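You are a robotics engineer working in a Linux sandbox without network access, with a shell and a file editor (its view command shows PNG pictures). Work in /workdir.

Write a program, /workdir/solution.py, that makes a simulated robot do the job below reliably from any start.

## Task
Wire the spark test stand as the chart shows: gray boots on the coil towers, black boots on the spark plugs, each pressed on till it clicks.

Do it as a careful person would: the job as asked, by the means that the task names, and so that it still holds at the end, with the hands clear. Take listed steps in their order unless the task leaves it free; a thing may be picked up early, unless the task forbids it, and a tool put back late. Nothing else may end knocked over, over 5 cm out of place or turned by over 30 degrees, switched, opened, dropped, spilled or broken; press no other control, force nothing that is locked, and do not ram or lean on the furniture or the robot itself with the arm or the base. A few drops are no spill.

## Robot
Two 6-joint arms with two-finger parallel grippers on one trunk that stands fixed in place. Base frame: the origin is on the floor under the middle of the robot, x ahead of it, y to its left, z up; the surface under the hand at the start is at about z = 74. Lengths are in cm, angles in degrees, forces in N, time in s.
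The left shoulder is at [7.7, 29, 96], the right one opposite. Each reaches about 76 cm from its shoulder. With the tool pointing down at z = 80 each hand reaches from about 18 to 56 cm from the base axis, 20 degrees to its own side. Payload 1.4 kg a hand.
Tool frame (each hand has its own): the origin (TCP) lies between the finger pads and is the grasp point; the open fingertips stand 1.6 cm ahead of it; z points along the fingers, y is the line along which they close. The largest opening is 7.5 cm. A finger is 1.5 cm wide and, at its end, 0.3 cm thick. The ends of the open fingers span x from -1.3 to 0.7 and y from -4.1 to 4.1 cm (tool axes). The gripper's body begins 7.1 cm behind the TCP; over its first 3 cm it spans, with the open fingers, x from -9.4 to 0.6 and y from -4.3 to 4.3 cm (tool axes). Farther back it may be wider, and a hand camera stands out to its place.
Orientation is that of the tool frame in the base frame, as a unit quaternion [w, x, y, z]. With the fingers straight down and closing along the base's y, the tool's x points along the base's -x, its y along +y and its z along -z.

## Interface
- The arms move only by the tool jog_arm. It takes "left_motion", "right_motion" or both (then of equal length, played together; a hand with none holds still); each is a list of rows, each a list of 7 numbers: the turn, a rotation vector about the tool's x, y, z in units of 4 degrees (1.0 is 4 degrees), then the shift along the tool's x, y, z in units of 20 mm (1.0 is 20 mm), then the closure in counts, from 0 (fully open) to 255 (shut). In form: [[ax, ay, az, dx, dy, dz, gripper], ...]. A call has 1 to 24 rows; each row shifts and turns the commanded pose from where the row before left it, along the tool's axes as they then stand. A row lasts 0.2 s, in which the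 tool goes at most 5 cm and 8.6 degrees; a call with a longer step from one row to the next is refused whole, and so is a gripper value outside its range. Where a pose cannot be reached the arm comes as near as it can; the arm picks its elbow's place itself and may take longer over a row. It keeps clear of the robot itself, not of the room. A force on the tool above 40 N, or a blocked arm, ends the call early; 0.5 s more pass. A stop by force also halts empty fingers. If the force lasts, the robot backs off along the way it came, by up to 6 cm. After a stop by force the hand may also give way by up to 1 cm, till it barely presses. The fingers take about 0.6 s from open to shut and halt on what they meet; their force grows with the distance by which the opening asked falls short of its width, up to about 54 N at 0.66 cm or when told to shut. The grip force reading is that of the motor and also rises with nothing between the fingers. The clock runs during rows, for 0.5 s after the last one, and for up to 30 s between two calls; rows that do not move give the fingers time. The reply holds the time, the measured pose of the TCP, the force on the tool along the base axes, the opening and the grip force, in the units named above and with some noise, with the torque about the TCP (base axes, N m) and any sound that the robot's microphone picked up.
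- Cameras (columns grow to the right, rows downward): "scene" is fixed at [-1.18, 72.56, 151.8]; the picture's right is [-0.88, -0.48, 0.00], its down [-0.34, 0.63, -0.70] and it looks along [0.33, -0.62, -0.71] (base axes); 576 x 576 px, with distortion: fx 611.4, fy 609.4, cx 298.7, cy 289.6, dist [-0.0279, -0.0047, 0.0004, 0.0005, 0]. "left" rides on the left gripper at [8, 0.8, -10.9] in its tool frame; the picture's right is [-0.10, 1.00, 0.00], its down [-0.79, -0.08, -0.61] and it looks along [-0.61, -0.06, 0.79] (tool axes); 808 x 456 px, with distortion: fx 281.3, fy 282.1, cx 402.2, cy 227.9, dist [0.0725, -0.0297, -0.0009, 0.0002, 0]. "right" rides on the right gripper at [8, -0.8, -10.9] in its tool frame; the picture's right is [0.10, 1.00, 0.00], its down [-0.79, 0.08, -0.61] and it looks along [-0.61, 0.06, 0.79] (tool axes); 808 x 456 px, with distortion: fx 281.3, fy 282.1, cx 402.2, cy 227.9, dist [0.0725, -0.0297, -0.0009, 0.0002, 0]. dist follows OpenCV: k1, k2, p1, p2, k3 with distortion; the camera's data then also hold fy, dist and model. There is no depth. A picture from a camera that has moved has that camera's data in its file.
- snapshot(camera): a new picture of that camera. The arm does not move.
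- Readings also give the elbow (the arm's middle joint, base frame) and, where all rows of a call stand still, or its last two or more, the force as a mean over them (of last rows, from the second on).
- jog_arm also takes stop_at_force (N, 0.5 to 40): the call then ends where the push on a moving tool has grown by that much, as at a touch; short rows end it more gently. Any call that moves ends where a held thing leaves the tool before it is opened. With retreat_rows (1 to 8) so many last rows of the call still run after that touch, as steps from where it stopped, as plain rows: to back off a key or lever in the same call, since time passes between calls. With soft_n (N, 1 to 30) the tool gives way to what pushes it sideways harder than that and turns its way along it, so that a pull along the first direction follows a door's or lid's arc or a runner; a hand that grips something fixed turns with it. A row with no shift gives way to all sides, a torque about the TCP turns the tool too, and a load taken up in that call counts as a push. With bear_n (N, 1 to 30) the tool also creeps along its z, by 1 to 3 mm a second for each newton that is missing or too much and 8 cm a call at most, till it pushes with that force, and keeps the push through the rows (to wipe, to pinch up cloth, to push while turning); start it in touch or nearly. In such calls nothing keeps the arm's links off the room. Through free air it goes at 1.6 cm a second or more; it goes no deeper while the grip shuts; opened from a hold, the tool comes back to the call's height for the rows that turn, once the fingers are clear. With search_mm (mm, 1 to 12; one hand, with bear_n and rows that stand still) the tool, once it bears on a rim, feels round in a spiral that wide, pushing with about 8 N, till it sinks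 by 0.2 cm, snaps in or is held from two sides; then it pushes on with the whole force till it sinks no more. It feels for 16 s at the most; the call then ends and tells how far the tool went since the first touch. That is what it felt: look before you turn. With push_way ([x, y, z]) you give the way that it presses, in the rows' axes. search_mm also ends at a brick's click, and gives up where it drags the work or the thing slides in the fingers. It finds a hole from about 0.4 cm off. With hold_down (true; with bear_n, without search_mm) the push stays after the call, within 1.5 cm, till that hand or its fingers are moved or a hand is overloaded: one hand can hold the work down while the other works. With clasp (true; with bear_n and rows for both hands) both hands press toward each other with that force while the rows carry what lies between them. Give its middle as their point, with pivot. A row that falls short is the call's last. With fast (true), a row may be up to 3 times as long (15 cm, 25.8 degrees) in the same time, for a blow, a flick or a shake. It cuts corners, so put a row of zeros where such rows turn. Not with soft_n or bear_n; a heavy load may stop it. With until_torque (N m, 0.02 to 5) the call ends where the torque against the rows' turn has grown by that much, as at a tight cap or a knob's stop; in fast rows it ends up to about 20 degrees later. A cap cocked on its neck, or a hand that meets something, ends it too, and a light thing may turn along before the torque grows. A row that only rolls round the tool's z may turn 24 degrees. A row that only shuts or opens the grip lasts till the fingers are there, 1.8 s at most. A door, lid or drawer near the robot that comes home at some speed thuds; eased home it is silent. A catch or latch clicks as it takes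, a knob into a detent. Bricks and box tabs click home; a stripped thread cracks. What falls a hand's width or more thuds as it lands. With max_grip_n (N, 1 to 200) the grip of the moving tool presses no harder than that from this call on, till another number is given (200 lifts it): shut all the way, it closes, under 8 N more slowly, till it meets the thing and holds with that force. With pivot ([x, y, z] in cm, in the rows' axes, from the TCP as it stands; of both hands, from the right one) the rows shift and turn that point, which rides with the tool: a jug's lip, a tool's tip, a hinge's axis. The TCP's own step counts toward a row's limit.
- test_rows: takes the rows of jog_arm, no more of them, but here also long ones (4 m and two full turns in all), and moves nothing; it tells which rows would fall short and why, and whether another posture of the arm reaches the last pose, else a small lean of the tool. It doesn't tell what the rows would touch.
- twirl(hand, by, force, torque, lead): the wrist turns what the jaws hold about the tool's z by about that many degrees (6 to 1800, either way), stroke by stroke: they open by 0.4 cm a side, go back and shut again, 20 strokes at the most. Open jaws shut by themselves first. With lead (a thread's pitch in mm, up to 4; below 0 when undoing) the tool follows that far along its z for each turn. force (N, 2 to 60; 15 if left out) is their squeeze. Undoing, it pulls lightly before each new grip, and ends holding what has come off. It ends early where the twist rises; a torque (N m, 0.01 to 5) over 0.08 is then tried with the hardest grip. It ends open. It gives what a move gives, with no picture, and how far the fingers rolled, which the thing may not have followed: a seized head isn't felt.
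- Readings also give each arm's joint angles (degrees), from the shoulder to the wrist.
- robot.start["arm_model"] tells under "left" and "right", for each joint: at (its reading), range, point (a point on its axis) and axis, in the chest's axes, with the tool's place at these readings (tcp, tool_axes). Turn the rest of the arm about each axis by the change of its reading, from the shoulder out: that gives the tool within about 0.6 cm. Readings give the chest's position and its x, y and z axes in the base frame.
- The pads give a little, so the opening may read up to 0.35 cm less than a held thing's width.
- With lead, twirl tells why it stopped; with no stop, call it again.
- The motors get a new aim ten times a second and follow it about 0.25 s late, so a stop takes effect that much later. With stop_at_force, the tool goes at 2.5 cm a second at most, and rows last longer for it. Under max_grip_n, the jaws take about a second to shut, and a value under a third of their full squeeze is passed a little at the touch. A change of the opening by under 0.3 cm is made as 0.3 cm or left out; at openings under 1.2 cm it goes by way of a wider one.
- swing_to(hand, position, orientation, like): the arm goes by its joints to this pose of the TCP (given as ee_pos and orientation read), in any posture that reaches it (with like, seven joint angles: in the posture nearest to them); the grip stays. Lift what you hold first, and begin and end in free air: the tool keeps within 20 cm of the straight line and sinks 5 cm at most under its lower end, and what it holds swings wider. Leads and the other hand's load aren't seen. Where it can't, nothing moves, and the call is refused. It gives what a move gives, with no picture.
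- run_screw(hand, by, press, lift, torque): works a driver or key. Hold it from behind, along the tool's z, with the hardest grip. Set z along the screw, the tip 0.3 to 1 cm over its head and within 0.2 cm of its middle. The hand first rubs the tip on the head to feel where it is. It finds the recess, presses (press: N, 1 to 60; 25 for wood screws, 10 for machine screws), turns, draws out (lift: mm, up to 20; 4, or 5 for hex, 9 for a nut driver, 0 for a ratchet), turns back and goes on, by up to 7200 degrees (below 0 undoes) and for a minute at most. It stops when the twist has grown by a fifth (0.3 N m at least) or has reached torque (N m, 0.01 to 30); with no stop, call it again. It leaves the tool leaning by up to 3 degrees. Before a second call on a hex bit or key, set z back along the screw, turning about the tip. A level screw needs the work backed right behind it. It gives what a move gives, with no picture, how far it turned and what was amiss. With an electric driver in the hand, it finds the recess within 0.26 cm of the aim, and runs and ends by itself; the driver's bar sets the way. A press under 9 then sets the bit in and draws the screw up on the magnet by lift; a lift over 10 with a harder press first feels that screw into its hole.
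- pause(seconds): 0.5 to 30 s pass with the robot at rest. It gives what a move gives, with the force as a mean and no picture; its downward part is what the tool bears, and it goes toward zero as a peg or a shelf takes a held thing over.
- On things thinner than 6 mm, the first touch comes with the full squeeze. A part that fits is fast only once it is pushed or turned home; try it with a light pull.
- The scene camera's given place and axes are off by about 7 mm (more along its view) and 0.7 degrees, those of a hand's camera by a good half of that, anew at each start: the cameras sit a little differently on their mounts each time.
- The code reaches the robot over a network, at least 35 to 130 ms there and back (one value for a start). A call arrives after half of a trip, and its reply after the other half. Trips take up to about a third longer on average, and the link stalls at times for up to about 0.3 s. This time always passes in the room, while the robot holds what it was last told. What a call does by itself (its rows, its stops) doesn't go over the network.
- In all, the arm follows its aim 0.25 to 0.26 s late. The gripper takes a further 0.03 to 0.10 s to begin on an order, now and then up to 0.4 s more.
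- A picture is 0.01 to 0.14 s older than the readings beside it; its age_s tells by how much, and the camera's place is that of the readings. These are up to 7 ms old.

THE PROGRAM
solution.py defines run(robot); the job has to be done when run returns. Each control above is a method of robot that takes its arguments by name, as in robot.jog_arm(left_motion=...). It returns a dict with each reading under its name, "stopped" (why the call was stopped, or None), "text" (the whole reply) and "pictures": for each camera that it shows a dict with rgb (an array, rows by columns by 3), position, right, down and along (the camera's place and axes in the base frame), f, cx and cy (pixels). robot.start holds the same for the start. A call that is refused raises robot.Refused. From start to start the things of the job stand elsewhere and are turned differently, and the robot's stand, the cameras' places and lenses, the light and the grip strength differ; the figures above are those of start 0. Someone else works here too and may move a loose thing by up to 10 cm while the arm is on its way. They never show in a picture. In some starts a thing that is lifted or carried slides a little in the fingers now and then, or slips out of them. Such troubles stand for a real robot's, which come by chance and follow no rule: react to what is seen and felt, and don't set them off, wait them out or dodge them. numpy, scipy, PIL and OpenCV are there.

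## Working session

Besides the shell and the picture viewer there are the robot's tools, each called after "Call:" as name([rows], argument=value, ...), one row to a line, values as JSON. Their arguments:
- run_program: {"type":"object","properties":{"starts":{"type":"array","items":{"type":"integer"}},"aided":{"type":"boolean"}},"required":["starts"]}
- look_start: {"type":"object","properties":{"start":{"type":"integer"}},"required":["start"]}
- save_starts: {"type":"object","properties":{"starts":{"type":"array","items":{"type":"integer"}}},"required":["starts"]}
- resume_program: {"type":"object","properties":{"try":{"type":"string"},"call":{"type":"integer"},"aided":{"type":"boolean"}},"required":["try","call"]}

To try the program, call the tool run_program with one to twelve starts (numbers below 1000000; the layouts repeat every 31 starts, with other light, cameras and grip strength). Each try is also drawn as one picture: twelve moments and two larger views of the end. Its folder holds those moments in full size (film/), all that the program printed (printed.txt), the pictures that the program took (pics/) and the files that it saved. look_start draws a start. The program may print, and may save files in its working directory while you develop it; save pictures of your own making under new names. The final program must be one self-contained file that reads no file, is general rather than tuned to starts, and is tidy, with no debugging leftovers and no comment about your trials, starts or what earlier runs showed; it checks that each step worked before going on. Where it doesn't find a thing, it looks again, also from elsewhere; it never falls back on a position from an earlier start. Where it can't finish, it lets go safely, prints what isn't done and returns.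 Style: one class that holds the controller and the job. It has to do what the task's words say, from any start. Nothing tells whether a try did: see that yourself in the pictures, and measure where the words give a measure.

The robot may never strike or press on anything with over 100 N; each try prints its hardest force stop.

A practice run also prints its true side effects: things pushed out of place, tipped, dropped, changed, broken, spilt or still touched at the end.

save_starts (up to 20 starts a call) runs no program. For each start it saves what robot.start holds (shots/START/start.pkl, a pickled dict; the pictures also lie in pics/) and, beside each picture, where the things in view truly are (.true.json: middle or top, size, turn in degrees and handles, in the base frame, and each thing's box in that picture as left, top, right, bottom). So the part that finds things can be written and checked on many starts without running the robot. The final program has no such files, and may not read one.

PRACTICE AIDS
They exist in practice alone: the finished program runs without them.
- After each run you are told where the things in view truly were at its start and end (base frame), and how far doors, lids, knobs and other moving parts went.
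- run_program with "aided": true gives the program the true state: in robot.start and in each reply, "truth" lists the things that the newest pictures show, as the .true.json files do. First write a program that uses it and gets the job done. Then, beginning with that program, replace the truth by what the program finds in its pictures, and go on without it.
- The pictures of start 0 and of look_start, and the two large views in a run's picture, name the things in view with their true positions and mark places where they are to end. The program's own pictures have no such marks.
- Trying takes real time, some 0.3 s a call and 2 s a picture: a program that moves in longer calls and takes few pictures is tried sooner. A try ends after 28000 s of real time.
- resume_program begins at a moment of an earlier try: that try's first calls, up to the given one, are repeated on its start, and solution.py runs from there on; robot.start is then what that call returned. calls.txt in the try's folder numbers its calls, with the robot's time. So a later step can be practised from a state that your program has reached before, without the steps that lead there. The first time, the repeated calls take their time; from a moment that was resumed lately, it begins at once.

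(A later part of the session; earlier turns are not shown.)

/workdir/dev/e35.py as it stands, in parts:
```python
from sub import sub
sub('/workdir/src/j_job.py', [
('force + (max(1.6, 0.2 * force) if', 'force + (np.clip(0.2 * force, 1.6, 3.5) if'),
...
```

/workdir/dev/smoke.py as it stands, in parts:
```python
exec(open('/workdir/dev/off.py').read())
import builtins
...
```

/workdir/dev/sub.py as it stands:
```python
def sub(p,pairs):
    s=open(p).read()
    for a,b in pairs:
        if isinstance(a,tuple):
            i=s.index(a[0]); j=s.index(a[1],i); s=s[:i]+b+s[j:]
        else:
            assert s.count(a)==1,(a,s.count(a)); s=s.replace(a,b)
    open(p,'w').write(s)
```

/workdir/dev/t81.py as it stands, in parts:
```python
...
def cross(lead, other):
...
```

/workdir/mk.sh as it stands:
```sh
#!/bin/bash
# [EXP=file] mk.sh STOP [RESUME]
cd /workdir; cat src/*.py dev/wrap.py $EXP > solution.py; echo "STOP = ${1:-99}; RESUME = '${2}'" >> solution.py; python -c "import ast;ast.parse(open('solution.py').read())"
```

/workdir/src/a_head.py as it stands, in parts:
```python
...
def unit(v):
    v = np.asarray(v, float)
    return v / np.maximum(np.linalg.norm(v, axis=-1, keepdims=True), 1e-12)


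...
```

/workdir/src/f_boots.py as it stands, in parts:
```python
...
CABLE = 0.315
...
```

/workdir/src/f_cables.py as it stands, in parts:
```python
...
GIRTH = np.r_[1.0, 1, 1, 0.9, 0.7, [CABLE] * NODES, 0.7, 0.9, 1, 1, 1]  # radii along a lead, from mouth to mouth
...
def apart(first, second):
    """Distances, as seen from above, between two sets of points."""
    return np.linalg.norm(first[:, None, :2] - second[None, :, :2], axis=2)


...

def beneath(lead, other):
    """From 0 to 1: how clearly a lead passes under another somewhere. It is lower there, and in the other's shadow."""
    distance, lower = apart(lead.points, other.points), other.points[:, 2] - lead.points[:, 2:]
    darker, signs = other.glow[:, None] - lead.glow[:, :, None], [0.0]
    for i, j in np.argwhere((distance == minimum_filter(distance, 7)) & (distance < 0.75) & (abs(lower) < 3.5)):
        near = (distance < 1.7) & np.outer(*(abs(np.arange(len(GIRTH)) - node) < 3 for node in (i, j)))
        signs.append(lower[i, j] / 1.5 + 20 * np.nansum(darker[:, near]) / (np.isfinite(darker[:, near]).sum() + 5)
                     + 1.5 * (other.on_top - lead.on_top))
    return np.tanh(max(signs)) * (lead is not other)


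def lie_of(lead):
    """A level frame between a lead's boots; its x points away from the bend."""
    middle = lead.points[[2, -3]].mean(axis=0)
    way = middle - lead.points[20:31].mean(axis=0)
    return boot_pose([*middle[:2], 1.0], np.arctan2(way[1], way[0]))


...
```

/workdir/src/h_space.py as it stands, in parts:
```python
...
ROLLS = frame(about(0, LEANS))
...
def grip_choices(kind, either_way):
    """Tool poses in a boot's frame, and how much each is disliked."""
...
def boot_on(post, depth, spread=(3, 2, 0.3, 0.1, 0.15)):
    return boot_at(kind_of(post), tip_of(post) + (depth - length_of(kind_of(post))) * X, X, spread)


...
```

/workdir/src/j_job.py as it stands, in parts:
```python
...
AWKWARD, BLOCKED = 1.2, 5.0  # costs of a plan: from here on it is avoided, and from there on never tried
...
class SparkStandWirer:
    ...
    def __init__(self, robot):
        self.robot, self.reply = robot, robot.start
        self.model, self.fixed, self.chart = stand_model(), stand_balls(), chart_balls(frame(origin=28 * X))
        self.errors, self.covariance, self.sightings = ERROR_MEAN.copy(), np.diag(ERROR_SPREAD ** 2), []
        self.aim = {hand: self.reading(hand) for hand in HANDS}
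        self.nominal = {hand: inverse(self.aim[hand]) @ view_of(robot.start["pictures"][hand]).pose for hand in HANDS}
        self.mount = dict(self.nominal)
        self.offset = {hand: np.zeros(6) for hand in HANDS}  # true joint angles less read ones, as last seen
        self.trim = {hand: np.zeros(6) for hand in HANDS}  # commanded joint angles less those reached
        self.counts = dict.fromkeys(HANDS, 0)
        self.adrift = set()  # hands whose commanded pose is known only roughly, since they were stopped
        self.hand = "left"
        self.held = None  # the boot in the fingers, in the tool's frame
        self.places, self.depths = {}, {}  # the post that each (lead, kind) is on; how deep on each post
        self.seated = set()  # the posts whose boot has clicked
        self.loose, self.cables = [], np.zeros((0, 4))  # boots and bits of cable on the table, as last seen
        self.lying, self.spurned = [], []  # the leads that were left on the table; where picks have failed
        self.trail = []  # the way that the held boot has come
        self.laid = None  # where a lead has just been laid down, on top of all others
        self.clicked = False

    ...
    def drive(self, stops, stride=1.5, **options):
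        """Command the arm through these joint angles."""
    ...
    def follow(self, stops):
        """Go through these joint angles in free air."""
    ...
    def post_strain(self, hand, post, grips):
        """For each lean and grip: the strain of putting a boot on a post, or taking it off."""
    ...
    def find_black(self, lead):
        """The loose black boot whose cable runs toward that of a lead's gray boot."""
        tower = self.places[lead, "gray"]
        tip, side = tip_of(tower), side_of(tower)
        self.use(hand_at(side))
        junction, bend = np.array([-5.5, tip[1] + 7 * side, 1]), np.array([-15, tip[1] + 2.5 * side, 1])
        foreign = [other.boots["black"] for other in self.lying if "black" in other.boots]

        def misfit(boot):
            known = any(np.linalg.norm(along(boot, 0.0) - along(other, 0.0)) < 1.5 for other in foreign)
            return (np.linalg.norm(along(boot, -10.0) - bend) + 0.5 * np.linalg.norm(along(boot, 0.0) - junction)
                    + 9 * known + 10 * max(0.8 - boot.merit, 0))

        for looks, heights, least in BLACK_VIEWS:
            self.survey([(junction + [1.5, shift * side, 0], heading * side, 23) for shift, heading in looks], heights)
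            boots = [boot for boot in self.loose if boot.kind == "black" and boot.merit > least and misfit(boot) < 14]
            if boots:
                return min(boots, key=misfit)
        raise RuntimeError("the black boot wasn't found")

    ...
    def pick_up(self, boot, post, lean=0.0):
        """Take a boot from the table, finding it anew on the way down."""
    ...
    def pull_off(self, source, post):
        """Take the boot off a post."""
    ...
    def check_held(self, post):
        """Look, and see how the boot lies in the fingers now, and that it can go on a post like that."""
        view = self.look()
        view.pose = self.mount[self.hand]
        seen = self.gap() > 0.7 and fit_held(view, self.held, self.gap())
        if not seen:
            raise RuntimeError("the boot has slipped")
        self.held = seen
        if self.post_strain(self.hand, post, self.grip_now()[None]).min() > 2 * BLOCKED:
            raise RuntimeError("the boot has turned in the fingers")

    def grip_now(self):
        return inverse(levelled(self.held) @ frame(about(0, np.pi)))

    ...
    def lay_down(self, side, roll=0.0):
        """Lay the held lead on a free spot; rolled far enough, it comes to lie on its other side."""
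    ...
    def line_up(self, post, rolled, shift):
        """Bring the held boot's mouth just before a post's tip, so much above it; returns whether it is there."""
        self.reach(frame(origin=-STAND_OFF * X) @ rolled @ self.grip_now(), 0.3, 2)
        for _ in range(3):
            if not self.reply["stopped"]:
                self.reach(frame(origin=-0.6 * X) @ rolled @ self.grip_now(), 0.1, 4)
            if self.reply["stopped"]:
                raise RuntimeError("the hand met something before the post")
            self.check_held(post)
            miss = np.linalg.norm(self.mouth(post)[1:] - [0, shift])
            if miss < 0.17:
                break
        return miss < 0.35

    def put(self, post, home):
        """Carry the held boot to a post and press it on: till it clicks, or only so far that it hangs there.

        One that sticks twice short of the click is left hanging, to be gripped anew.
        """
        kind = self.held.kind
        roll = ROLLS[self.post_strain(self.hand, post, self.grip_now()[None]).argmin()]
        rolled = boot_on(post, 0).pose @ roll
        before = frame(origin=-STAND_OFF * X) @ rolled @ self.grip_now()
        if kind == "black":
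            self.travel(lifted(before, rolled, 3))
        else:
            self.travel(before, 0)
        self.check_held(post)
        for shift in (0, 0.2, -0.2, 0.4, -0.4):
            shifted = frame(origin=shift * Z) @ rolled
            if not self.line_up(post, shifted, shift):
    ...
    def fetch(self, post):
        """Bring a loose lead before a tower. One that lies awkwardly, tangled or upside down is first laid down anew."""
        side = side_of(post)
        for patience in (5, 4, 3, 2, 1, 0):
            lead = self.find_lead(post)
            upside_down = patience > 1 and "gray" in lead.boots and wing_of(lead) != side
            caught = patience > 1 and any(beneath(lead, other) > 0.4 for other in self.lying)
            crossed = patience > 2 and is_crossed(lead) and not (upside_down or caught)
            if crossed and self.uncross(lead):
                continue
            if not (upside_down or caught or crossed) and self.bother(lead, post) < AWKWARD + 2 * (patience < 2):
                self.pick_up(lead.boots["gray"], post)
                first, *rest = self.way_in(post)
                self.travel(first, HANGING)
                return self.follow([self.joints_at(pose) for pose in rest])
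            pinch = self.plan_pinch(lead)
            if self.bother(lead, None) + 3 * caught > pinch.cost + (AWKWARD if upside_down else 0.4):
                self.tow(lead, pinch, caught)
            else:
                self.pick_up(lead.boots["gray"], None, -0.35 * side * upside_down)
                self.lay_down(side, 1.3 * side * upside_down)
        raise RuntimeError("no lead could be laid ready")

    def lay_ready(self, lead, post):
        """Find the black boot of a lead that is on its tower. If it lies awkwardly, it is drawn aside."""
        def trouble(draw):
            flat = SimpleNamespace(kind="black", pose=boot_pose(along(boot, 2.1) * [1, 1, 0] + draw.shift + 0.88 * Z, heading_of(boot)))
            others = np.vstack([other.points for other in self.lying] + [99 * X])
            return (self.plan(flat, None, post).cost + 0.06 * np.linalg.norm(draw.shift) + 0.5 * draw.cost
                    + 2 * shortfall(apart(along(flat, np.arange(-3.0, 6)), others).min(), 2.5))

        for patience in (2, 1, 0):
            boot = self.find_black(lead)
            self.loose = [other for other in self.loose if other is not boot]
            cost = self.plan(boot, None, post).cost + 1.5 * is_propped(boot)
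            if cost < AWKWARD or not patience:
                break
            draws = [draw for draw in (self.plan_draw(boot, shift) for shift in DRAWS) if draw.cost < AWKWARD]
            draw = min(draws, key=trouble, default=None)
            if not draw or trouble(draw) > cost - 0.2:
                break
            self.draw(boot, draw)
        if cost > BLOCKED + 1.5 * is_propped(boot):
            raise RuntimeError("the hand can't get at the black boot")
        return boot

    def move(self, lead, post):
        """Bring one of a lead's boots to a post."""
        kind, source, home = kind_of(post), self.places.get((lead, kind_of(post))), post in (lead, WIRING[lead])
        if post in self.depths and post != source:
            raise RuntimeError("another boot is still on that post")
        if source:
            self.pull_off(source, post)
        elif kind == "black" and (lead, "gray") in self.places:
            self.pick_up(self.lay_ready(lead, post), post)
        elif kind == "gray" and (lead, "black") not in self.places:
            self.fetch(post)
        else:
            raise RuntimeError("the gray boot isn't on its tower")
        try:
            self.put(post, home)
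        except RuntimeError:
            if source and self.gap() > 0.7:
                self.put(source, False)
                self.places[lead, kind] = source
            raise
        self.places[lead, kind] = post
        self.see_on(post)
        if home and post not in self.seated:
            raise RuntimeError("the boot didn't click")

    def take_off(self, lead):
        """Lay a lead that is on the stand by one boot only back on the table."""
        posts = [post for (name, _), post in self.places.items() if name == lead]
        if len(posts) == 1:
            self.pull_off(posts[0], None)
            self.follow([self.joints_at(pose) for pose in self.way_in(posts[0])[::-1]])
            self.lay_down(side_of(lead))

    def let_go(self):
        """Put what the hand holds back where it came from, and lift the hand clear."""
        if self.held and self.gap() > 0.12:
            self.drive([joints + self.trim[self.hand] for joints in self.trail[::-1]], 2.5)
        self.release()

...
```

```bash
cd /workdir; cat > /tmp/e1.py <<'EOF'
import sys; sys.path.insert(0,'/workdir/dev')
from sub import sub
sub('/workdir/src/f_cables.py',[
(('def beneath(lead, other):','def lie_of(lead):'),'''def beneath(lead, other):
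    """From 0 to 1: how likely a lead passes under another somewhere. It is lower there, and in the other's shadow.

    Where two cables clearly cross, it is taken to be beneath unless it shows to be on top.
    """
    distance, lower = apart(lead.points, other.points), other.points[:, 2] - lead.points[:, 2:]
    darker, signs = other.glow[:, None] - lead.glow[:, :, None], [0.0]
    ways = [unit(np.gradient(each.points * [1, 1, 0], axis=0)) * (GIRTH == CABLE)[:, None] for each in (lead, other)]
    for i, j in np.argwhere((distance == minimum_filter(distance, 7)) & (distance < 0.75) & (abs(lower) < 3.5)):
        near = (distance < 1.7) & np.outer(*(abs(np.arange(len(GIRTH)) - node) < 3 for node in (i, j)))
        signs.append(lower[i, j] / 1.5 + 20 * np.nansum(darker[:, near]) / (np.isfinite(darker[:, near]).sum() + 5)
                     + 0.9 * abs(np.cross(ways[0][i], ways[1][j])[2]) + 1.5 * (other.on_top - lead.on_top))
    return np.tanh(max(signs)) * (lead is not other)


'''),
])
sub('/workdir/src/j_job.py',[
('''        self.trail = []  # the way''','''        self.waiting = {}  # for each lead on a tower, where its loose black boot was last seen
        self.trail = []  # the way'''),
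('''        foreign = [other.boots["black"] for other in self.lying if "black" in other.boots]
''','''        foreign = ([other.boots["black"] for other in self.lying if "black" in other.boots]
                   + [boot for other, boot in self.waiting.items() if other != lead])
'''),
('''            raise RuntimeError("the hand can't get at the black boot")
        return boot
''','''            raise RuntimeError("the hand can't get at the black boot")
        self.waiting[lead] = boot
        return boot
'''),
('''            self.pick_up(self.lay_ready(lead, post), post)
''','''            self.pick_up(self.lay_ready(lead, post), post)
            del self.waiting[lead]
'''),
('''            self.pull_off(posts[0], None)
''','''            self.pull_off(posts[0], None)
            self.waiting.pop(lead, None)
'''),
('''        if self.post_strain(self.hand, post, self.grip_now()[None]).min() > 2 * BLOCKED:
            raise RuntimeError("the boot has turned in the fingers")
''','''        if self.unfit(post) > BLOCKED:
            raise RuntimeError("the boot has turned in the fingers")

    def unfit(self, post):
        """How much worse the present grip suits a post than the best one would."""
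        grips = np.concatenate([self.grip_now()[None], grip_choices(self.held.kind, either_way=False)[0]])
        strain = self.post_strain(self.hand, post, grips).min(axis=0)
        return strain[0] - strain.min()

    def leaning(self, post):
        """The held boot's pose at a post's tip, with the lean that suits the hand best."""
        return boot_on(post, 0).pose @ ROLLS[self.post_strain(self.hand, post, self.grip_now()[None]).argmin()]
'''),
('''        kind = self.held.kind
        roll = ROLLS[self.post_strain(self.hand, post, self.grip_now()[None]).argmin()]
        rolled = boot_on(post, 0).pose @ roll
''','''        kind, rolled = self.held.kind, self.leaning(post)
'''),
('''        self.check_held(post)
        for shift in (0, 0.2, -0.2, 0.4, -0.4):
''','''        self.check_held(post)
        for shift in (0, 0.2, -0.2, 0.4, -0.4):
            rolled = self.leaning(post)
'''),
('''                self.pick_up(lead.boots["gray"], post)
                first, *rest''','''                self.pick_up(lead.boots["gray"], post)
                if patience > 1 and self.unfit(post) > AWKWARD + 0.3:
                    self.lay_down(side)
                    continue
                first, *rest'''),
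('''            self.drive([joints + self.trim[self.hand] for joints in self.trail[::-1]], 2.5)
''','''            with suppress(RuntimeError):
                self.follow(self.trail[::-1])
'''),
])
EOF
python /tmp/e1.py; grep -n "def beneath" -A18 src/f_cables.py; grep -n "CABLE =" src/*.py; ./mk.sh 99; cat dev/smoke.py; timeout 500 python dev/smoke.py 23 12 8 31
```

```text
86:def beneath(lead, other):
87-    """From 0 to 1: how likely a lead passes under another somewhere. It is lower there, and in the other's shadow.
88-
89-    Where two cables clearly cross, it is taken to be beneath unless it shows to be on top.
90-    """
91-    distance, lower = apart(lead.points, other.points), other.points[:, 2] - lead.points[:, 2:]
92-    darker, signs = other.glow[:, None] - lead.glow[:, :, None], [0.0]
93-    ways = [unit(np.gradient(each.points * [1, 1, 0], axis=0)) * (GIRTH == CABLE)[:, None] for each in (lead, other)]
94-    for i, j in np.argwhere((distance == minimum_filter(distance, 7)) & (distance < 0.75) & (abs(lower) < 3.5)):
95-        near = (distance < 1.7) & np.outer(*(abs(np.arange(len(GIRTH)) - node) < 3 for node in (i, j)))
96-        signs.append(lower[i, j] / 1.5 + 20 * np.nansum(darker[:, near]) / (np.isfinite(darker[:, near]).sum() + 5)
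97-                     + 0.9 * abs(np.cross(ways[0][i], ways[1][j])[2]) + 1.5 * (other.on_top - lead.on_top))
98-    return np.tanh(max(signs)) * (lead is not other)
99-
100-
101-def lie_of(lead):
102-    """A level frame between a lead's boots; its x points away from the bend."""
103-    middle = lead.points[[2, -3]].mean(axis=0)
104-    way = middle - lead.points[20:31].mean(axis=0)
src/f_boots.py:6:CABLE = 0.315
exec(open('/workdir/dev/off.py').read())
import builtins
run_,s_,n_=map(int,sys.argv[1:4])
d,L=state(run_,s_,n_); S=pickle.load(open(f'/workdir/runs/{run_:03d}_start{s_}/leads{n_:03d}.pkl','rb')); V=[loadv(run_,s_,k)[0] for k in S['shots']]
LOG=[]
def W(*a):
    t=' '.join(map(str,a))
    if '#' in t or '==' in t: print(t[:170])
d.t0=0; d.reply['t']=0; loose=list(d.loose)
def survey(spots,**k):
    for p,h,k in spots: d.travel(d.viewpoint(p,h,k))
    d.loose=list(loose); d.views=V; return V
d.survey=survey; d.look=lambda *a,**k: V[0]; d.flush=lambda:None; d.pending={}
def fit_boot(v,b):
    if v is V[0] and FAKE: b=copy(b); b.merit=1; FITS.append((0,b,b)); return b
    return _fit(v,b)
FAKE=True; shade_fits=lambda *a:True; fit_held=lambda v,b,g:b
_j=R.jog_arm
def jog(s,**k):
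    r=_j(s,**k); r['left_gripper_force']=r['right_gripper_force']=50
    if getattr(d,'thin',0): r[d.hand+'_finger_gap']=min(r[d.hand+'_finger_gap'],.6) if d.counts[d.hand]==255 else r[d.hand+'_finger_gap']
    elif d.counts[d.hand]==255 and getattr(d,'kind','')=='gray': r[d.hand+'_finger_gap']=1.25
    if d.quiet: r['text']='t: snap' if d.mouth(d.quiet)[0]>1.7 else 't:'
    return r
R.jog_arm=jog; R.swing_to=lambda s,**k:s.r
_p=Dev.pinch
def pinch(s,l,p):
    global off_cable
    o=off_cable; off_cable=lambda v,p:np.zeros(p.shape[:-1]); s.thin=1
    try: _p(s,l,p)
    finally: off_cable=o; s.thin=0
Dev.pinch=pinch
_g=Dev.grip
def grip(s,b,*a): s.kind=b.kind; return _g(s,b,*a)
Dev.grip=grip
d.errors[12]=float(sys.argv[4])
post='D' if d.hand=='left' else 'E'
t=time.time(); d.move(post,post); print(time.time()-t)
d.loose=[]; 
def fb(lead): return boot_at('black',np.array([-5.0,8.6*side_of(post),.86]),X,np.ones(5))
d.find_black=fb; d.move(post,'3' if post=='D' else '4'); d.move(post,'6' if post=='D' else '5'); print(d.places,d.depths)
d.forget('6' if post=='D' else '5'); d.take_off(post)
d.tow(L[-1],d.plan_pinch(L[-1]),0); d.tow(L[-1],d.plan_pinch(L[-1]),1); d.pick_up(L[0].boots['gray'],None,-.35); d.lay_down(1,1.3); d.let_go(); d.inspect(); d.park(); print(d.undone())
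== op 0 D->D c0 t0 real 1798250611
    # LEAD look 0 g[-5.36 13.91  1.07] yaw-113 up2 m1.04 wing 1 crossed False ends 2 others 3
5.242213249206543
== op 1 D->3 c0 t0 real 1798250616
    # DRAW b[-2.42  8.6   0.86] yaw0 up0 m0.00 (-4, 0, 0) left 0.02 [-7.2   8.6   1.72] y-0 l0 p-4
    # PINCH look 1
    # DRAW b[-2.42  8.6   0.86] yaw0 up0 m0.00 (-4, 0, 0) left 0.02 [-7.2   8.6   1.72] y-0 l0 p-4
    # PINCH look 1
== op 2 D->6 c0 t0 real 1798250624
{('D', 'gray'): 'D', ('D', 'black'): '6'} {'D': 1.75, '6': 2.200000000000001}
    # LAY (1,)
    # PINCHPLAN cost 0.77 [27.58 24.21  1.77] y44 l0 p12
    # PINCH look 1
    # PINCHPLAN cost 0.77 [27.58 24.21  1.77] y44 l0 p12
    # PINCH look 1
    # LAY (1, 1.3)
    # NOTE c0 look 0 None
== op 3 inspect look 1
    # INSPECT 
[('A', 'A'), ('A', '3'), ('B', 'B'), ('B', '2'), ('C', 'C'), ('C', '1'), ('D', 'D'), ('D', '6'), ('E', 'E'), ('E', '4'), ('F', 'F'), ('F', '7'), ('G', 'G'), ('G', '8'), ('H', 'H'), ('H', '5')]
```

```bash
cd /workdir; cp -r src old/src_v38; ./mk.sh 99; df -h /workdir | tail -1
```

```text
/dev/vda        252G   14G   68G  17% /
```

Call:
run_program(starts=[558,559,563,564,565,566,567,568,574,579,581,588])

```text
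start 558: the program ran to its end; ended at 1878 s after 1218 calls; force stops 7, the hardest at 44 N; side effects: none; picture: runs/038_start558/film.png
truly, at the start (base frame, cm): red ignition lead middle [35.6, 47.1, 74.8]; gray boot middle [29.0, 37.8, 75.0], turned 159.0 degrees; black boot middle [41.0, 36.8, 75.0], turned -153.0 degrees; red ignition lead middle [23.7, -25.0, 74.5]; gray boot middle [28.2, -15.9, 75.0], turned -18.0 degrees; black boot middle [31.8, -18.2, 74.9], turned 16.0 degrees; red ignition lead middle [33.8, 34.5, 74.5]; gray boot middle [29.6, 25.3, 75.0], turned 8.0 degrees; black boot middle [33.9, 23.9, 74.9], turned 2.0 degrees; red ignition lead middle [34.1, -30.3, 74.8]; gray boot middle [34.5, -20.2, 75.1], turned -85.0 degrees; black boot middle [30.1, -20.6, 76.1], turned -91.0 degrees; red ignition lead middle [42.6, 41.7, 74.5]; gray boot middle [45.4, 32.1, 75.1], turned 102.0 degrees; black boot middle [49.4, 33.7, 74.9], turned -158.0 degrees; red ignition lead middle [44.9, -23.4, 74.5]
truly, at the end (base frame, cm): red ignition lead middle [29.8, 21.5, 81.4]; gray boot middle [35.8, 19.0, 77.8], turned 99.0 degrees; black boot middle [41.7, 19.0, 84.4], turned 93.0 degrees; red ignition lead middle [30.1, 7.1, 83.0]; gray boot middle [35.8, 7.0, 77.8], turned -121.0 degrees; black boot middle [41.6, 10.9, 84.4], turned 91.0 degrees; red ignition lead middle [29.7, 6.9, 82.9]; gray boot middle [35.6, 11.0, 77.9], turned -32.0 degrees; black boot middle [41.7, 3.0, 84.4], turned 90.0 degrees; red ignition lead middle [29.4, -5.2, 81.4]; gray boot middle [35.8, -1.0, 77.8], turned -141.0 degrees; black boot middle [41.7, -5.1, 84.4], turned 87.0 degrees; red ignition lead middle [25.4, 24.8, 75.3];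 gray boot middle [35.7, 23.0, 77.7], turned 168.0 degrees; black boot middle [34.5, 30.5, 74.9], turned 107.0 degrees; red ignition lead middle [29.3, 1.1, 81.5]
move F F: the boot wouldn't go on
move F F: the boot wouldn't go on
move F F: the boot wouldn't go on
move F 5: the fingers missed the cable
move H H: no loose lead was found
move H H: no loose lead was found
move H H: no loose lead was found
move H H: no loose lead was found
move H H: the cable isn't where it was seen
move H H: the arm was stopped on its way
move H 5: the gray boot isn't on its tower
move H 5: the gray boot isn't on its tower
op 30 t 1878.1 real 3789 13 on

start 559: the program ran to its end; ended at 1677 s after 1160 calls; force stops 2, the hardest at 40 N; side effects: none; picture: runs/038_start559/film.png
truly, at the start (base frame, cm): red ignition lead middle [38.1, 23.1, 74.5]; gray boot middle [34.6, 13.7, 75.0], turned 18.0 degrees; black boot middle [38.9, 12.6, 74.9], turned 98.0 degrees; red ignition lead middle [38.6, -36.0, 74.5]; gray boot middle [32.9, -28.1, 75.0], turned 51.0 degrees; black boot middle [36.5, -25.5, 74.9], turned 58.0 degrees; red ignition lead middle [47.1, 30.9, 74.5]; gray boot middle [42.9, 21.7, 75.0], turned 14.0 degrees; black boot middle [47.2, 20.3, 74.9], turned 95.0 degrees; red ignition lead middle [46.8, -44.2, 74.5]; gray boot middle [41.9, -35.4, 75.0], turned -168.0 degrees; black boot middle [46.0, -33.7, 74.9], turned 35.0 degrees; red ignition lead middle [63.7, 14.8, 75.0]; gray boot middle [58.9, 6.7, 75.1], turned 1.0 degrees; black boot middle [62.6, 4.2, 74.9], turned 17.0 degrees; red ignition lead middle [59.1, -28.8, 74.5]
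truly, at the end (base frame, cm): red ignition lead middle [35.2, -8.5, 82.2]; gray boot middle [40.8, -4.0, 77.8], turned -45.0 degrees; black boot middle [46.7, -12.0, 84.4], turned 93.0 degrees; red ignition lead middle [34.7, -4.6, 82.4]; gray boot middle [40.8, -8.0, 77.8], turned -105.0 degrees; black boot middle [46.7, -4.0, 84.4], turned 89.0 degrees; red ignition lead middle [34.3, 5.6, 81.9]; gray boot middle [40.8, 0.0, 77.8], turned -81.0 degrees; black boot middle [46.7, 8.0, 84.4], turned 95.0 degrees; red ignition lead middle [34.8, -13.2, 82.5]; gray boot middle [40.8, -12.0, 77.8], turned -93.0 degrees; black boot middle [46.7, -16.0, 84.4], turned 85.0 degrees; red ignition lead middle [34.7, 3.7, 82.3]; gray boot middle [40.8, 4.0, 77.8], turned -84.0 degrees; black boot middle [46.7, 4.0, 84.4], turned 94.0 degrees; red ignition lead middle [35.2, -15.5, 82.7]
move B B: the boot has come off B
All leads are wired.
op 23 t 1677.2 real 3375 16 on

start 563: the program ran to its end; ended at 1645 s after 1098 calls; force stops 0; side effects: none; picture: runs/038_start563/film.png
truly, at the start (base frame, cm): red ignition lead middle [32.3, 19.7, 74.7]; gray boot middle [25.6, 11.8, 75.0], turned -20.0 degrees; black boot middle [29.5, 9.8, 74.9], turned -11.0 degrees; red ignition lead middle [33.2, -31.2, 74.5]; gray boot middle [28.3, -22.3, 75.0], turned 34.0 degrees; black boot middle [32.4, -20.6, 74.9], turned 41.0 degrees; red ignition lead middle [34.4, 27.9, 74.5]; gray boot middle [28.1, 20.0, 75.0], turned 0.0 degrees; black boot middle [31.9, 17.6, 74.9], turned 80.0 degrees; red ignition lead middle [41.4, -36.5, 74.5]; gray boot middle [38.1, -27.0, 75.0], turned 24.0 degrees; black boot middle [42.4, -26.0, 74.9], turned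 32.0 degrees; red ignition lead middle [59.0, 24.6, 76.1]; gray boot middle [52.9, 16.8, 75.0], turned -13.0 degrees; black boot middle [57.0, 14.5, 74.9], turned -2.0 degrees; red ignition lead middle [48.4, -35.3, 74.5]
truly, at the end (base frame, cm): red ignition lead middle [29.8, -3.0, 82.9]; gray boot middle [35.8, 1.0, 77.8], turned -67.0 degrees; black boot middle [41.7, -7.0, 84.4], turned 93.0 degrees; red ignition lead middle [30.2, -2.2, 82.7]; gray boot middle [35.8, -3.0, 77.8], turned -117.0 degrees; black boot middle [41.7, 1.0, 84.4], turned 89.0 degrees; red ignition lead middle [29.3, 10.1, 82.5]; gray boot middle [35.8, 5.0, 77.8], turned -1.0 degrees; black boot middle [41.7, 13.0, 84.4], turned 94.0 degrees; red ignition lead middle [29.4, -10.9, 82.3]; gray boot middle [35.8, -7.0, 77.8], turned -134.0 degrees; black boot middle [41.7, -11.0, 84.4], turned 85.0 degrees; red ignition lead middle [29.8, 10.8, 82.6]; gray boot middle [35.7, 9.0, 77.8], turned -92.0 degrees; black boot middle [41.7, 9.0, 84.4], turned -95.0 degrees; red ignition lead middle [29.3, -14.7, 82.2]
move B B: the boot isn't where it was seen
move H H: the boot isn't where it was seen
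All leads are wired.
op 24 t 1644.7 real 3135 16 on

start 564: the program ran to its end; ended at 1523 s after 1050 calls; force stops 0; side effects: none; picture: runs/038_start564/film.png
truly, at the start (base frame, cm): red ignition lead middle [26.2, 24.0, 74.5]; gray boot middle [27.8, 14.1, 75.0], turned -160.0 degrees; black boot middle [32.1, 15.3, 74.9], turned -160.0 degrees; red ignition lead middle [38.5, -30.2, 74.5]; gray boot middle [31.9, -22.5, 75.0], turned 46.0 degrees; black boot middle [35.5, -20.0, 74.9], turned 64.0 degrees; red ignition lead middle [43.8, 32.1, 74.5]; gray boot middle [40.6, 22.6, 75.0], turned 20.0 degrees; black boot middle [44.9, 21.6, 74.9], turned 100.0 degrees; red ignition lead middle [46.7, -41.2, 74.5]; gray boot middle [44.3, -31.6, 75.0], turned 4.0 degrees; black boot middle [47.5, -30.6, 74.9], turned 107.0 degrees; red ignition lead middle [53.5, 27.7, 74.5]; gray boot middle [51.4, 17.8, 75.0], turned 26.0 degrees; black boot middle [55.8, 17.3, 74.9], turned 107.0 degrees; red ignition lead middle [60.2, -33.6, 74.5]
truly, at the end (base frame, cm): red ignition lead middle [34.8, -8.5, 82.6]; gray boot middle [40.8, -4.0, 77.8], turned -48.0 degrees; black boot middle [46.7, -12.0, 84.4], turned 90.0 degrees; red ignition lead middle [35.4, -7.8, 82.8]; gray boot middle [40.8, -8.0, 77.8], turned -101.0 degrees; black boot middle [46.7, -4.0, 84.4], turned 90.0 degrees; red ignition lead middle [34.3, 5.4, 82.2]; gray boot middle [40.8, 0.0, 77.8], turned -68.0 degrees; black boot middle [46.7, 8.0, 84.4], turned 94.0 degrees; red ignition lead middle [34.4, -15.8, 82.3]; gray boot middle [40.8, -12.0, 77.8], turned 101.0 degrees; black boot middle [46.7, -16.0, 84.4], turned 90.0 degrees; red ignition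 lead middle [34.7, 6.2, 81.9]; gray boot middle [40.8, 4.0, 77.8], turned 68.0 degrees; black boot middle [46.7, 4.0, 84.4], turned 94.0 degrees; red ignition lead middle [34.4, -19.6, 82.3]
All leads are wired.
op 22 t 1522.5 real 3033 16 on

start 565: the program ran to its end; ended at 1460 s after 1015 calls; force stops 0; side effects: none; picture: runs/038_start565/film.png
truly, at the start (base frame, cm): red ignition lead middle [39.3, 27.5, 75.1]; gray boot middle [33.9, 18.9, 75.1], turned 128.0 degrees; black boot middle [38.0, 17.1, 74.9], turned 146.0 degrees; red ignition lead middle [37.3, -23.2, 74.5]; gray boot middle [31.1, -15.7, 75.0], turned 52.0 degrees; black boot middle [34.4, -12.8, 74.9], turned 90.0 degrees; red ignition lead middle [39.8, 38.7, 74.5]; gray boot middle [40.7, 28.6, 75.1], turned 60.0 degrees; black boot middle [45.1, 29.5, 74.9], turned 106.0 degrees; red ignition lead middle [42.8, -36.6, 74.5]; gray boot middle [42.3, -26.6, 75.0], turned 165.0 degrees; black boot middle [46.7, -26.8, 74.9], turned 15.0 degrees; red ignition lead middle [48.0, 33.5, 74.5]; gray boot middle [50.9, 23.8, 75.0], turned 57.0 degrees; black boot middle [55.0, 25.5, 74.9], turned 75.0 degrees; red ignition lead middle [60.0, -28.5, 74.5]
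truly, at the end (base frame, cm): red ignition lead middle [35.6, -1.6, 82.9]; gray boot middle [40.8, 1.0, 77.8], turned 11.0 degrees; black boot middle [46.7, -6.9, 84.4], turned 90.0 degrees; red ignition lead middle [34.5, -0.7, 82.4]; gray boot middle [40.8, -3.0, 77.8], turned 119.0 degrees; black boot middle [46.7, 1.0, 84.4], turned 90.0 degrees; red ignition lead middle [34.3, 10.3, 82.3]; gray boot middle [40.8, 5.0, 77.8], turned 75.0 degrees; black boot middle [46.7, 13.0, 84.4], turned 90.0 degrees; red ignition lead middle [34.4, -11.0, 82.1]; gray boot middle [40.8, -7.0, 77.8], turned -138.0 degrees; black boot middle [46.7, -11.0, 84.4], turned 84.0 degrees; red ignition lead middle [34.7, 11.1, 82.0]; gray boot middle [40.8, 9.0, 77.8], turned -62.0 degrees; black boot middle [46.7, 9.0, 84.4], turned 91.0 degrees; red ignition lead middle [34.8, -8.3, 81.7]
All leads are wired.
op 22 t 1460.2 real 2901 16 on

start 566: the program ran to its end; ended at 1401 s after 970 calls; force stops 0; side effects: none; picture: runs/038_start566/film.png
truly, at the start (base frame, cm): red ignition lead middle [25.9, 23.5, 74.5]; gray boot middle [24.8, 13.5, 75.0], turned 32.0 degrees; black boot middle [29.2, 13.4, 74.9], turned 112.0 degrees; red ignition lead middle [34.5, -33.3, 74.5]; gray boot middle [27.8, -25.5, 75.0], turned 94.0 degrees; black boot middle [31.4, -23.3, 74.9], turned -151.0 degrees; red ignition lead middle [40.5, 31.5, 74.5]; gray boot middle [37.5, 21.9, 75.0], turned 21.0 degrees; black boot middle [41.8, 21.0, 74.9], turned 101.0 degrees; red ignition lead middle [40.8, -40.9, 74.8]; gray boot middle [39.3, -31.2, 75.2], turned -156.0 degrees; black boot middle [42.0, -30.5, 74.9], turned -175.0 degrees; red ignition lead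 middle [54.8, 19.7, 74.5]; black boot middle [58.6, 9.8, 74.9], turned 116.0 degrees; red ignition lead middle [55.6, -29.9, 74.5]; gray boot middle [52.8, -20.2, 75.0], turned 19.0 degrees
truly, at the end (base frame, cm): red ignition lead middle [29.7, -8.5, 82.6]; gray boot middle [35.8, -4.0, 77.8], turned -58.0 degrees; black boot middle [41.7, -12.0, 84.4], turned 90.0 degrees; red ignition lead middle [29.3, -19.7, 82.2]; gray boot middle [35.8, -16.0, 77.8], turned -94.0 degrees; black boot middle [41.7, -20.0, 84.4], turned 85.0 degrees; red ignition lead middle [29.3, 5.4, 82.1]; gray boot middle [35.8, 0.0, 77.8], turned -32.0 degrees; black boot middle [41.7, 8.0, 84.4], turned 96.0 degrees; red ignition lead middle [29.4, -15.8, 82.2]; gray boot middle [35.8, -12.0, 77.8], turned -104.0 degrees; black boot middle [41.7, -16.0, 84.4], turned 76.0 degrees; red ignition lead middle [29.7, 6.1, 81.9]; gray boot middle [35.8, 4.0, 77.8], turned -81.0 degrees; black boot middle [41.7, 4.0, 84.4], turned 97.0 degrees; red ignition lead middle [29.7, -13.5, 82.2]
All leads are wired.
op 22 t 1400.7 real 2801 16 on

start 567: the program ran to its end; ended at 1596 s after 1069 calls; force stops 0; side effects: none; picture: runs/038_start567/film.png
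truly, at the start (base frame, cm): red ignition lead middle [33.1, 27.9, 74.5]; gray boot middle [35.1, 18.0, 75.0], turned 50.0 degrees; black boot middle [39.3, 19.4, 74.9], turned 130.0 degrees; red ignition lead middle [37.6, -30.6, 76.3]; gray boot middle [35.3, -21.2, 75.1], turned 11.0 degrees; black boot middle [37.1, -20.3, 75.4], turned 2.0 degrees; red ignition lead middle [50.5, 38.9, 74.5]; gray boot middle [47.1, 29.4, 75.0], turned 19.0 degrees; black boot middle [51.4, 28.4, 74.9], turned 100.0 degrees; red ignition lead middle [40.9, -23.0, 74.5]; gray boot middle [38.9, -13.0, 75.0], turned 32.0 degrees; black boot middle [43.3, -12.7, 74.9], turned 32.0 degrees; red ignition lead middle [61.7, 33.3, 74.5]; gray boot middle [60.8, 23.2, 75.0], turned 32.0 degrees; black boot middle [65.3, 23.3, 74.9], turned 117.0 degrees; red ignition lead middle [55.6, -28.8, 74.5]
truly, at the end (base frame, cm): red ignition lead middle [39.9, 1.9, 82.5]; gray boot middle [45.8, 6.0, 77.8], turned -75.0 degrees; black boot middle [51.7, -2.0, 84.4], turned 91.0 degrees; red ignition lead middle [39.9, -3.6, 82.2]; gray boot middle [45.8, -10.0, 77.8], turned 102.0 degrees; black boot middle [51.7, 2.0, 84.4], turned 92.0 degrees; red ignition lead middle [39.3, 15.4, 82.1]; gray boot middle [45.8, 10.0, 77.8], turned -68.0 degrees; black boot middle [51.6, 18.0, 84.3], turned 97.0 degrees; red ignition lead middle [39.5, -5.8, 82.3]; gray boot middle [45.8, -2.0, 77.8], turned 109.0 degrees; black boot middle [51.7, -6.0, 84.4], turned 90.0 degrees; red ignition lead middle [39.6, 13.2, 81.8]; gray boot middle [45.8, 18.0, 77.8], turned -70.0 degrees; black boot middle [51.7, 10.0, 84.4], turned 96.0 degrees; red ignition lead middle [40.3, 2.4, 82.8]
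move G G: the boot has turned in the fingers
All leads are wired.
op 23 t 1595.7 real 3142 16 on

start 568: the program ran to its end; ended at 1548 s after 1068 calls; force stops 0; side effects: none; picture: runs/038_start568/film.png
truly, at the start (base frame, cm): red ignition lead middle [29.8, 29.2, 74.5]; gray boot middle [28.5, 19.2, 75.0], turned 31.0 degrees; black boot middle [32.9, 19.1, 74.9], turned 111.0 degrees; red ignition lead middle [32.6, -34.4, 74.5]; gray boot middle [26.3, -26.5, 75.0], turned 43.0 degrees; black boot middle [30.0, -24.2, 74.9], turned 51.0 degrees; red ignition lead middle [39.3, 41.9, 74.5]; gray boot middle [38.2, 31.8, 75.0], turned 32.0 degrees; black boot middle [42.6, 31.8, 74.9], turned 112.0 degrees; red ignition lead middle [35.3, -23.3, 74.5]; gray boot middle [28.6, -15.8, 75.0], turned 46.0 degrees; black boot middle [32.2, -13.2, 74.9], turned 54.0 degrees; red ignition lead middle [53.8, 28.8, 74.7]; gray boot middle [52.4, 18.9, 75.0], turned -175.0 degrees; black boot middle [56.5, 18.6, 74.9], turned -177.0 degrees; red ignition lead middle [53.9, -24.2, 74.5]
truly, at the end (base frame, cm): red ignition lead middle [29.7, 1.7, 82.6]; gray boot middle [35.8, 6.0, 77.8], turned -62.0 degrees; black boot middle [41.7, -1.9, 84.4], turned 91.0 degrees; red ignition lead middle [29.4, -5.8, 82.3]; gray boot middle [35.8, -2.0, 77.8], turned -89.0 degrees; black boot middle [41.7, -6.0, 84.4], turned 87.0 degrees; red ignition lead middle [29.3, 15.4, 82.2]; gray boot middle [35.8, 10.0, 77.8], turned 12.0 degrees; black boot middle [41.7, 18.0, 84.4], turned 91.0 degrees; red ignition lead middle [30.3, 2.3, 82.8]; gray boot middle [35.8, 2.0, 77.8], turned -80.0 degrees; black boot middle [41.7, 6.0,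 84.4], turned 88.0 degrees; red ignition lead middle [29.6, 13.2, 81.8]; gray boot middle [35.8, 18.0, 77.8], turned -83.0 degrees; black boot middle [41.7, 10.0, 84.3], turned 95.0 degrees; red ignition lead middle [29.4, -9.5, 82.4]
All leads are wired.
op 22 t 1548.0 real 3156 16 on

start 574: the program ran to its end; ended at 2392 s after 1360 calls; force stops 0; side effects: ht lead is still touched; picture: runs/038_start574/film.png
truly, at the start (base frame, cm): red ignition lead middle [27.8, 46.6, 74.5]; gray boot middle [21.0, 39.2, 75.1], turned 2.0 degrees; black boot middle [22.8, 37.7, 74.9], turned -41.0 degrees; red ignition lead middle [24.5, -31.1, 74.5]; gray boot middle [23.5, -21.0, 75.1], turned 124.0 degrees; black boot middle [28.0, -21.1, 74.9], turned 74.0 degrees; red ignition lead middle [37.1, 41.6, 74.9]; gray boot middle [37.1, 31.9, 75.0], turned -8.0 degrees; black boot middle [39.3, 31.8, 74.9], turned -4.0 degrees; red ignition lead middle [25.7, -18.5, 75.1]; gray boot middle [22.7, -9.1, 75.1], turned 94.0 degrees; black boot middle [27.1, -8.2, 74.9], turned 156.0 degrees; red ignition lead middle [46.4, 35.0, 74.5]; gray boot middle [47.5, 26.7, 75.0], turned 2.0 degrees; black boot middle [51.9, 25.8, 74.9], turned 154.0 degrees; red ignition lead middle [44.2, -22.8, 74.5]
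truly, at the end (base frame, cm): red ignition lead middle [23.9, 14.6, 81.8]; gray boot middle [30.8, 11.0, 77.8], turned -18.0 degrees; black boot middle [36.2, 15.0, 84.4], turned 99.0 degrees; red ignition lead middle [22.4, 3.3, 80.8]; gray boot middle [30.8, 3.0, 77.8], turned -104.0 degrees; black boot middle [33.1, 1.3, 80.6], turned -92.0 degrees; gray boot middle [30.8, 23.0, 77.7], turned 162.0 degrees; black boot middle [28.1, 32.5, 74.9], turned 119.0 degrees; red ignition lead middle [24.7, 8.3, 82.3]; gray boot middle [30.8, 7.0, 77.8], turned -82.0 degrees; black boot middle [36.7, 11.0, 84.4], turned 87.0 degrees; red ignition lead middle [25.0, 16.2, 81.7]; gray boot middle [30.8, 19.0, 77.8], turned 90.0 degrees; black boot middle [36.7, 19.0, 84.3], turned 96.0 degrees; red ignition lead middle [20.0, -7.0, 75.5]; gray boot middle [30.8, -5.0, 77.8], turned 127.0 degrees
move D D: the fingers didn't get down beside the boot
move D D: the fingers didn't get down beside the boot
move C C: the boot isn't where it was seen
move C C: the boot has turned in the fingers
move B B: the boot isn't where it was seen
move E E: the boot has turned in the fingers
move F 7: the arm was stopped on its way
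move F 7: the fingers missed the cable
move F 7: the fingers missed the cable
move F 7: the fingers missed the cable
move F 7: the fingers missed the cable
move F 7: the fingers missed the cable
op 29 t 2391.8 real 4527 13 on

start 579: the program ran to its end; ended at 2471 s after 1665 calls; force stops 5, the hardest at 44 N; side effects: none; picture: runs/038_start579/film.png
truly, at the start (base frame, cm): red ignition lead middle [32.3, 44.8, 74.7]; gray boot middle [25.6, 37.0, 75.0], turned 146.0 degrees; black boot middle [30.7, 34.3, 75.0], turned -120.0 degrees; red ignition lead middle [29.1, -26.1, 74.5]; gray boot middle [25.2, -16.8, 75.0], turned 27.0 degrees; black boot middle [29.4, -15.5, 74.9], turned 35.0 degrees; red ignition lead middle [36.2, 41.1, 74.8]; gray boot middle [36.1, 31.0, 75.0], turned -169.0 degrees; black boot middle [39.6, 31.2, 74.9], turned -172.0 degrees; red ignition lead middle [33.5, -15.3, 74.5]; gray boot middle [28.7, -6.4, 75.0], turned 33.0 degrees; black boot middle [32.8, -4.8, 74.9], turned 41.0 degrees; red ignition lead middle [48.9, 44.6, 74.5]; gray boot middle [47.3, 34.7, 75.0], turned 29.0 degrees; black boot middle [51.7, 34.4, 74.9], turned 110.0 degrees; red ignition lead middle [43.6, -25.3, 74.5]
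truly, at the end (base frame, cm): red ignition lead middle [28.5, 32.0, 75.1]; gray boot middle [33.9, 22.0, 75.5], turned -24.0 degrees; black boot middle [40.1, 34.2, 74.9], turned 84.0 degrees; red ignition lead middle [29.4, -1.0, 82.1]; gray boot middle [35.8, 3.0, 77.8], turned -109.0 degrees; black boot middle [41.7, -1.0, 84.3], turned 83.0 degrees; red ignition lead middle [29.4, 20.6, 81.3]; gray boot middle [35.8, 18.9, 77.8], turned -2.0 degrees; black boot middle [41.7, 19.0, 84.4], turned 95.0 degrees; red ignition lead middle [30.3, 7.2, 82.8]; black boot middle [41.7, 11.0, 84.4], turned 88.0 degrees; red ignition lead middle [29.8, 6.9, 82.4]; gray boot middle [35.8, 11.0, 77.8], turned -35.0 degrees; black boot middle [41.7, 3.1, 84.4], turned 90.0 degrees; red ignition lead middle [29.3, -4.8, 82.1]; gray boot middle [35.8, -1.0, 77.8], turned 164.0 degrees
move B B: the boot has come off B
move B B: the boot has turned in the fingers
move A A: the boot isn't where it was seen
move A A: the boot isn't where it was seen
lay_ready A 3: the hand can't get at the black boot
lay_ready A 3: the hand can't get at the black boot
move A A: the hand met something before the post
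move A A: the arm was stopped on its way
move A 3: the gray boot isn't on its tower
move A 3: the gray boot isn't on its tower
move A 3: the gray boot isn't on its tower
move A 3: the gray boot isn't on its tower
op 30 t 2470.5 real 4681 14 on

start 581: the program ran to its end; ended at 1466 s after 1031 calls; force stops 0; side effects: none; picture: runs/038_start581/film.png
truly, at the start (base frame, cm): red ignition lead middle [33.9, 39.2, 74.6]; gray boot middle [33.4, 29.2, 75.0], turned 34.0 degrees; black boot middle [38.6, 29.6, 74.9], turned -45.0 degrees; red ignition lead middle [36.8, -29.0, 74.5]; gray boot middle [30.0, -21.6, 75.0], turned 39.0 degrees; black boot middle [33.7, -18.9, 74.9], turned 88.0 degrees; red ignition lead middle [38.8, 28.1, 74.5]; gray boot middle [34.4, 19.0, 75.0], turned 32.0 degrees; black boot middle [38.6, 17.5, 74.9], turned -6.0 degrees; red ignition lead middle [38.8, -34.7, 74.8]; gray boot middle [44.5, -26.6, 75.1], turned 149.0 degrees; black boot middle [47.2, -28.4, 74.9], turned 139.0 degrees; red ignition lead middle [57.6, 37.5, 74.7]; gray boot middle [51.3, 29.6, 75.0], turned 154.0 degrees; black boot middle [54.5, 27.5, 75.0], turned -176.0 degrees; red ignition lead middle [52.7, -34.9, 74.5]
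truly, at the end (base frame, cm): red ignition lead middle [34.8, -3.3, 82.7]; gray boot middle [40.8, 1.0, 77.8], turned -45.0 degrees; black boot middle [46.6, -6.9, 84.4], turned 91.0 degrees; red ignition lead middle [34.4, -10.9, 82.2]; gray boot middle [40.8, -7.0, 77.8], turned -167.0 degrees; black boot middle [46.7, -11.0, 84.4], turned 87.0 degrees; red ignition lead middle [34.3, 10.4, 82.2]; gray boot middle [40.8, 5.0, 77.8], turned 52.0 degrees; black boot middle [46.7, 13.0, 84.4], turned 94.0 degrees; red ignition lead middle [35.3, -2.6, 82.8]; gray boot middle [40.8, -3.0, 77.8], turned 90.0 degrees; black boot middle [46.7, 1.0, 84.4], turned 90.0 degrees; red ignition lead middle [34.6, 8.2, 81.9]; gray boot middle [40.8, 13.0, 77.8], turned -92.0 degrees; black boot middle [46.7, 5.0, 84.4], turned 98.0 degrees; red ignition lead middle [34.4, -14.5, 82.4]
All leads are wired.
op 22 t 1465.7 real 2933 16 on

start 588: the program ran to its end; ended at 1634 s after 1132 calls; force stops 0; side effects: none; picture: runs/038_start588/film.png
truly, at the start (base frame, cm): red ignition lead middle [24.6, 30.6, 74.5]; gray boot middle [25.8, 20.6, 75.0], turned 45.0 degrees; black boot middle [30.2, 21.6, 74.9], turned -170.0 degrees; red ignition lead middle [33.2, -40.0, 74.5]; gray boot middle [27.3, -31.8, 75.0], turned 42.0 degrees; black boot middle [31.2, -29.6, 74.9], turned 35.0 degrees; red ignition lead middle [34.6, 19.6, 74.5]; gray boot middle [28.7, 11.2, 75.0], turned -2.0 degrees; black boot middle [32.7, 9.4, 74.9], turned 76.0 degrees; red ignition lead middle [30.7, -31.1, 74.7]; gray boot middle [25.2, -22.2, 75.1], turned 40.0 degrees; black boot middle [29.6, -21.3, 74.9], turned 21.0 degrees; red ignition lead middle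 [53.6, 30.7, 74.7]; gray boot middle [44.4, 26.1, 75.2], turned -119.0 degrees; black boot middle [48.7, 20.9, 74.9], turned -11.0 degrees; red ignition lead middle [57.3, -31.4, 75.8]
truly, at the end (base frame, cm): red ignition lead middle [29.3, 5.5, 82.1]; gray boot middle [35.8, 0.0, 77.8], turned 26.0 degrees; black boot middle [41.7, 8.0, 84.4], turned 95.0 degrees; red ignition lead middle [29.4, -19.6, 82.4]; gray boot middle [35.8, -16.0, 77.8], turned -170.0 degrees; black boot middle [41.7, -20.0, 84.4], turned 87.0 degrees; red ignition lead middle [30.2, -7.7, 83.3]; gray boot middle [35.8, -4.0, 77.8], turned -45.0 degrees; black boot middle [41.7, -12.0, 84.4], turned 98.0 degrees; red ignition lead middle [30.3, -8.4, 83.2]; gray boot middle [35.8, -8.0, 77.8], turned -97.0 degrees; black boot middle [41.7, -4.0, 84.4], turned 86.0 degrees; red ignition lead middle [29.6, 3.2, 81.8]; gray boot middle [35.8, 8.0, 77.8], turned -83.0 degrees; black boot middle [41.7, 0.1, 84.4], turned 95.0 degrees; red ignition lead middle [29.4, -15.5, 82.3]
All leads are wired.
op 22 t 1634.2 real 3329 16 on
```

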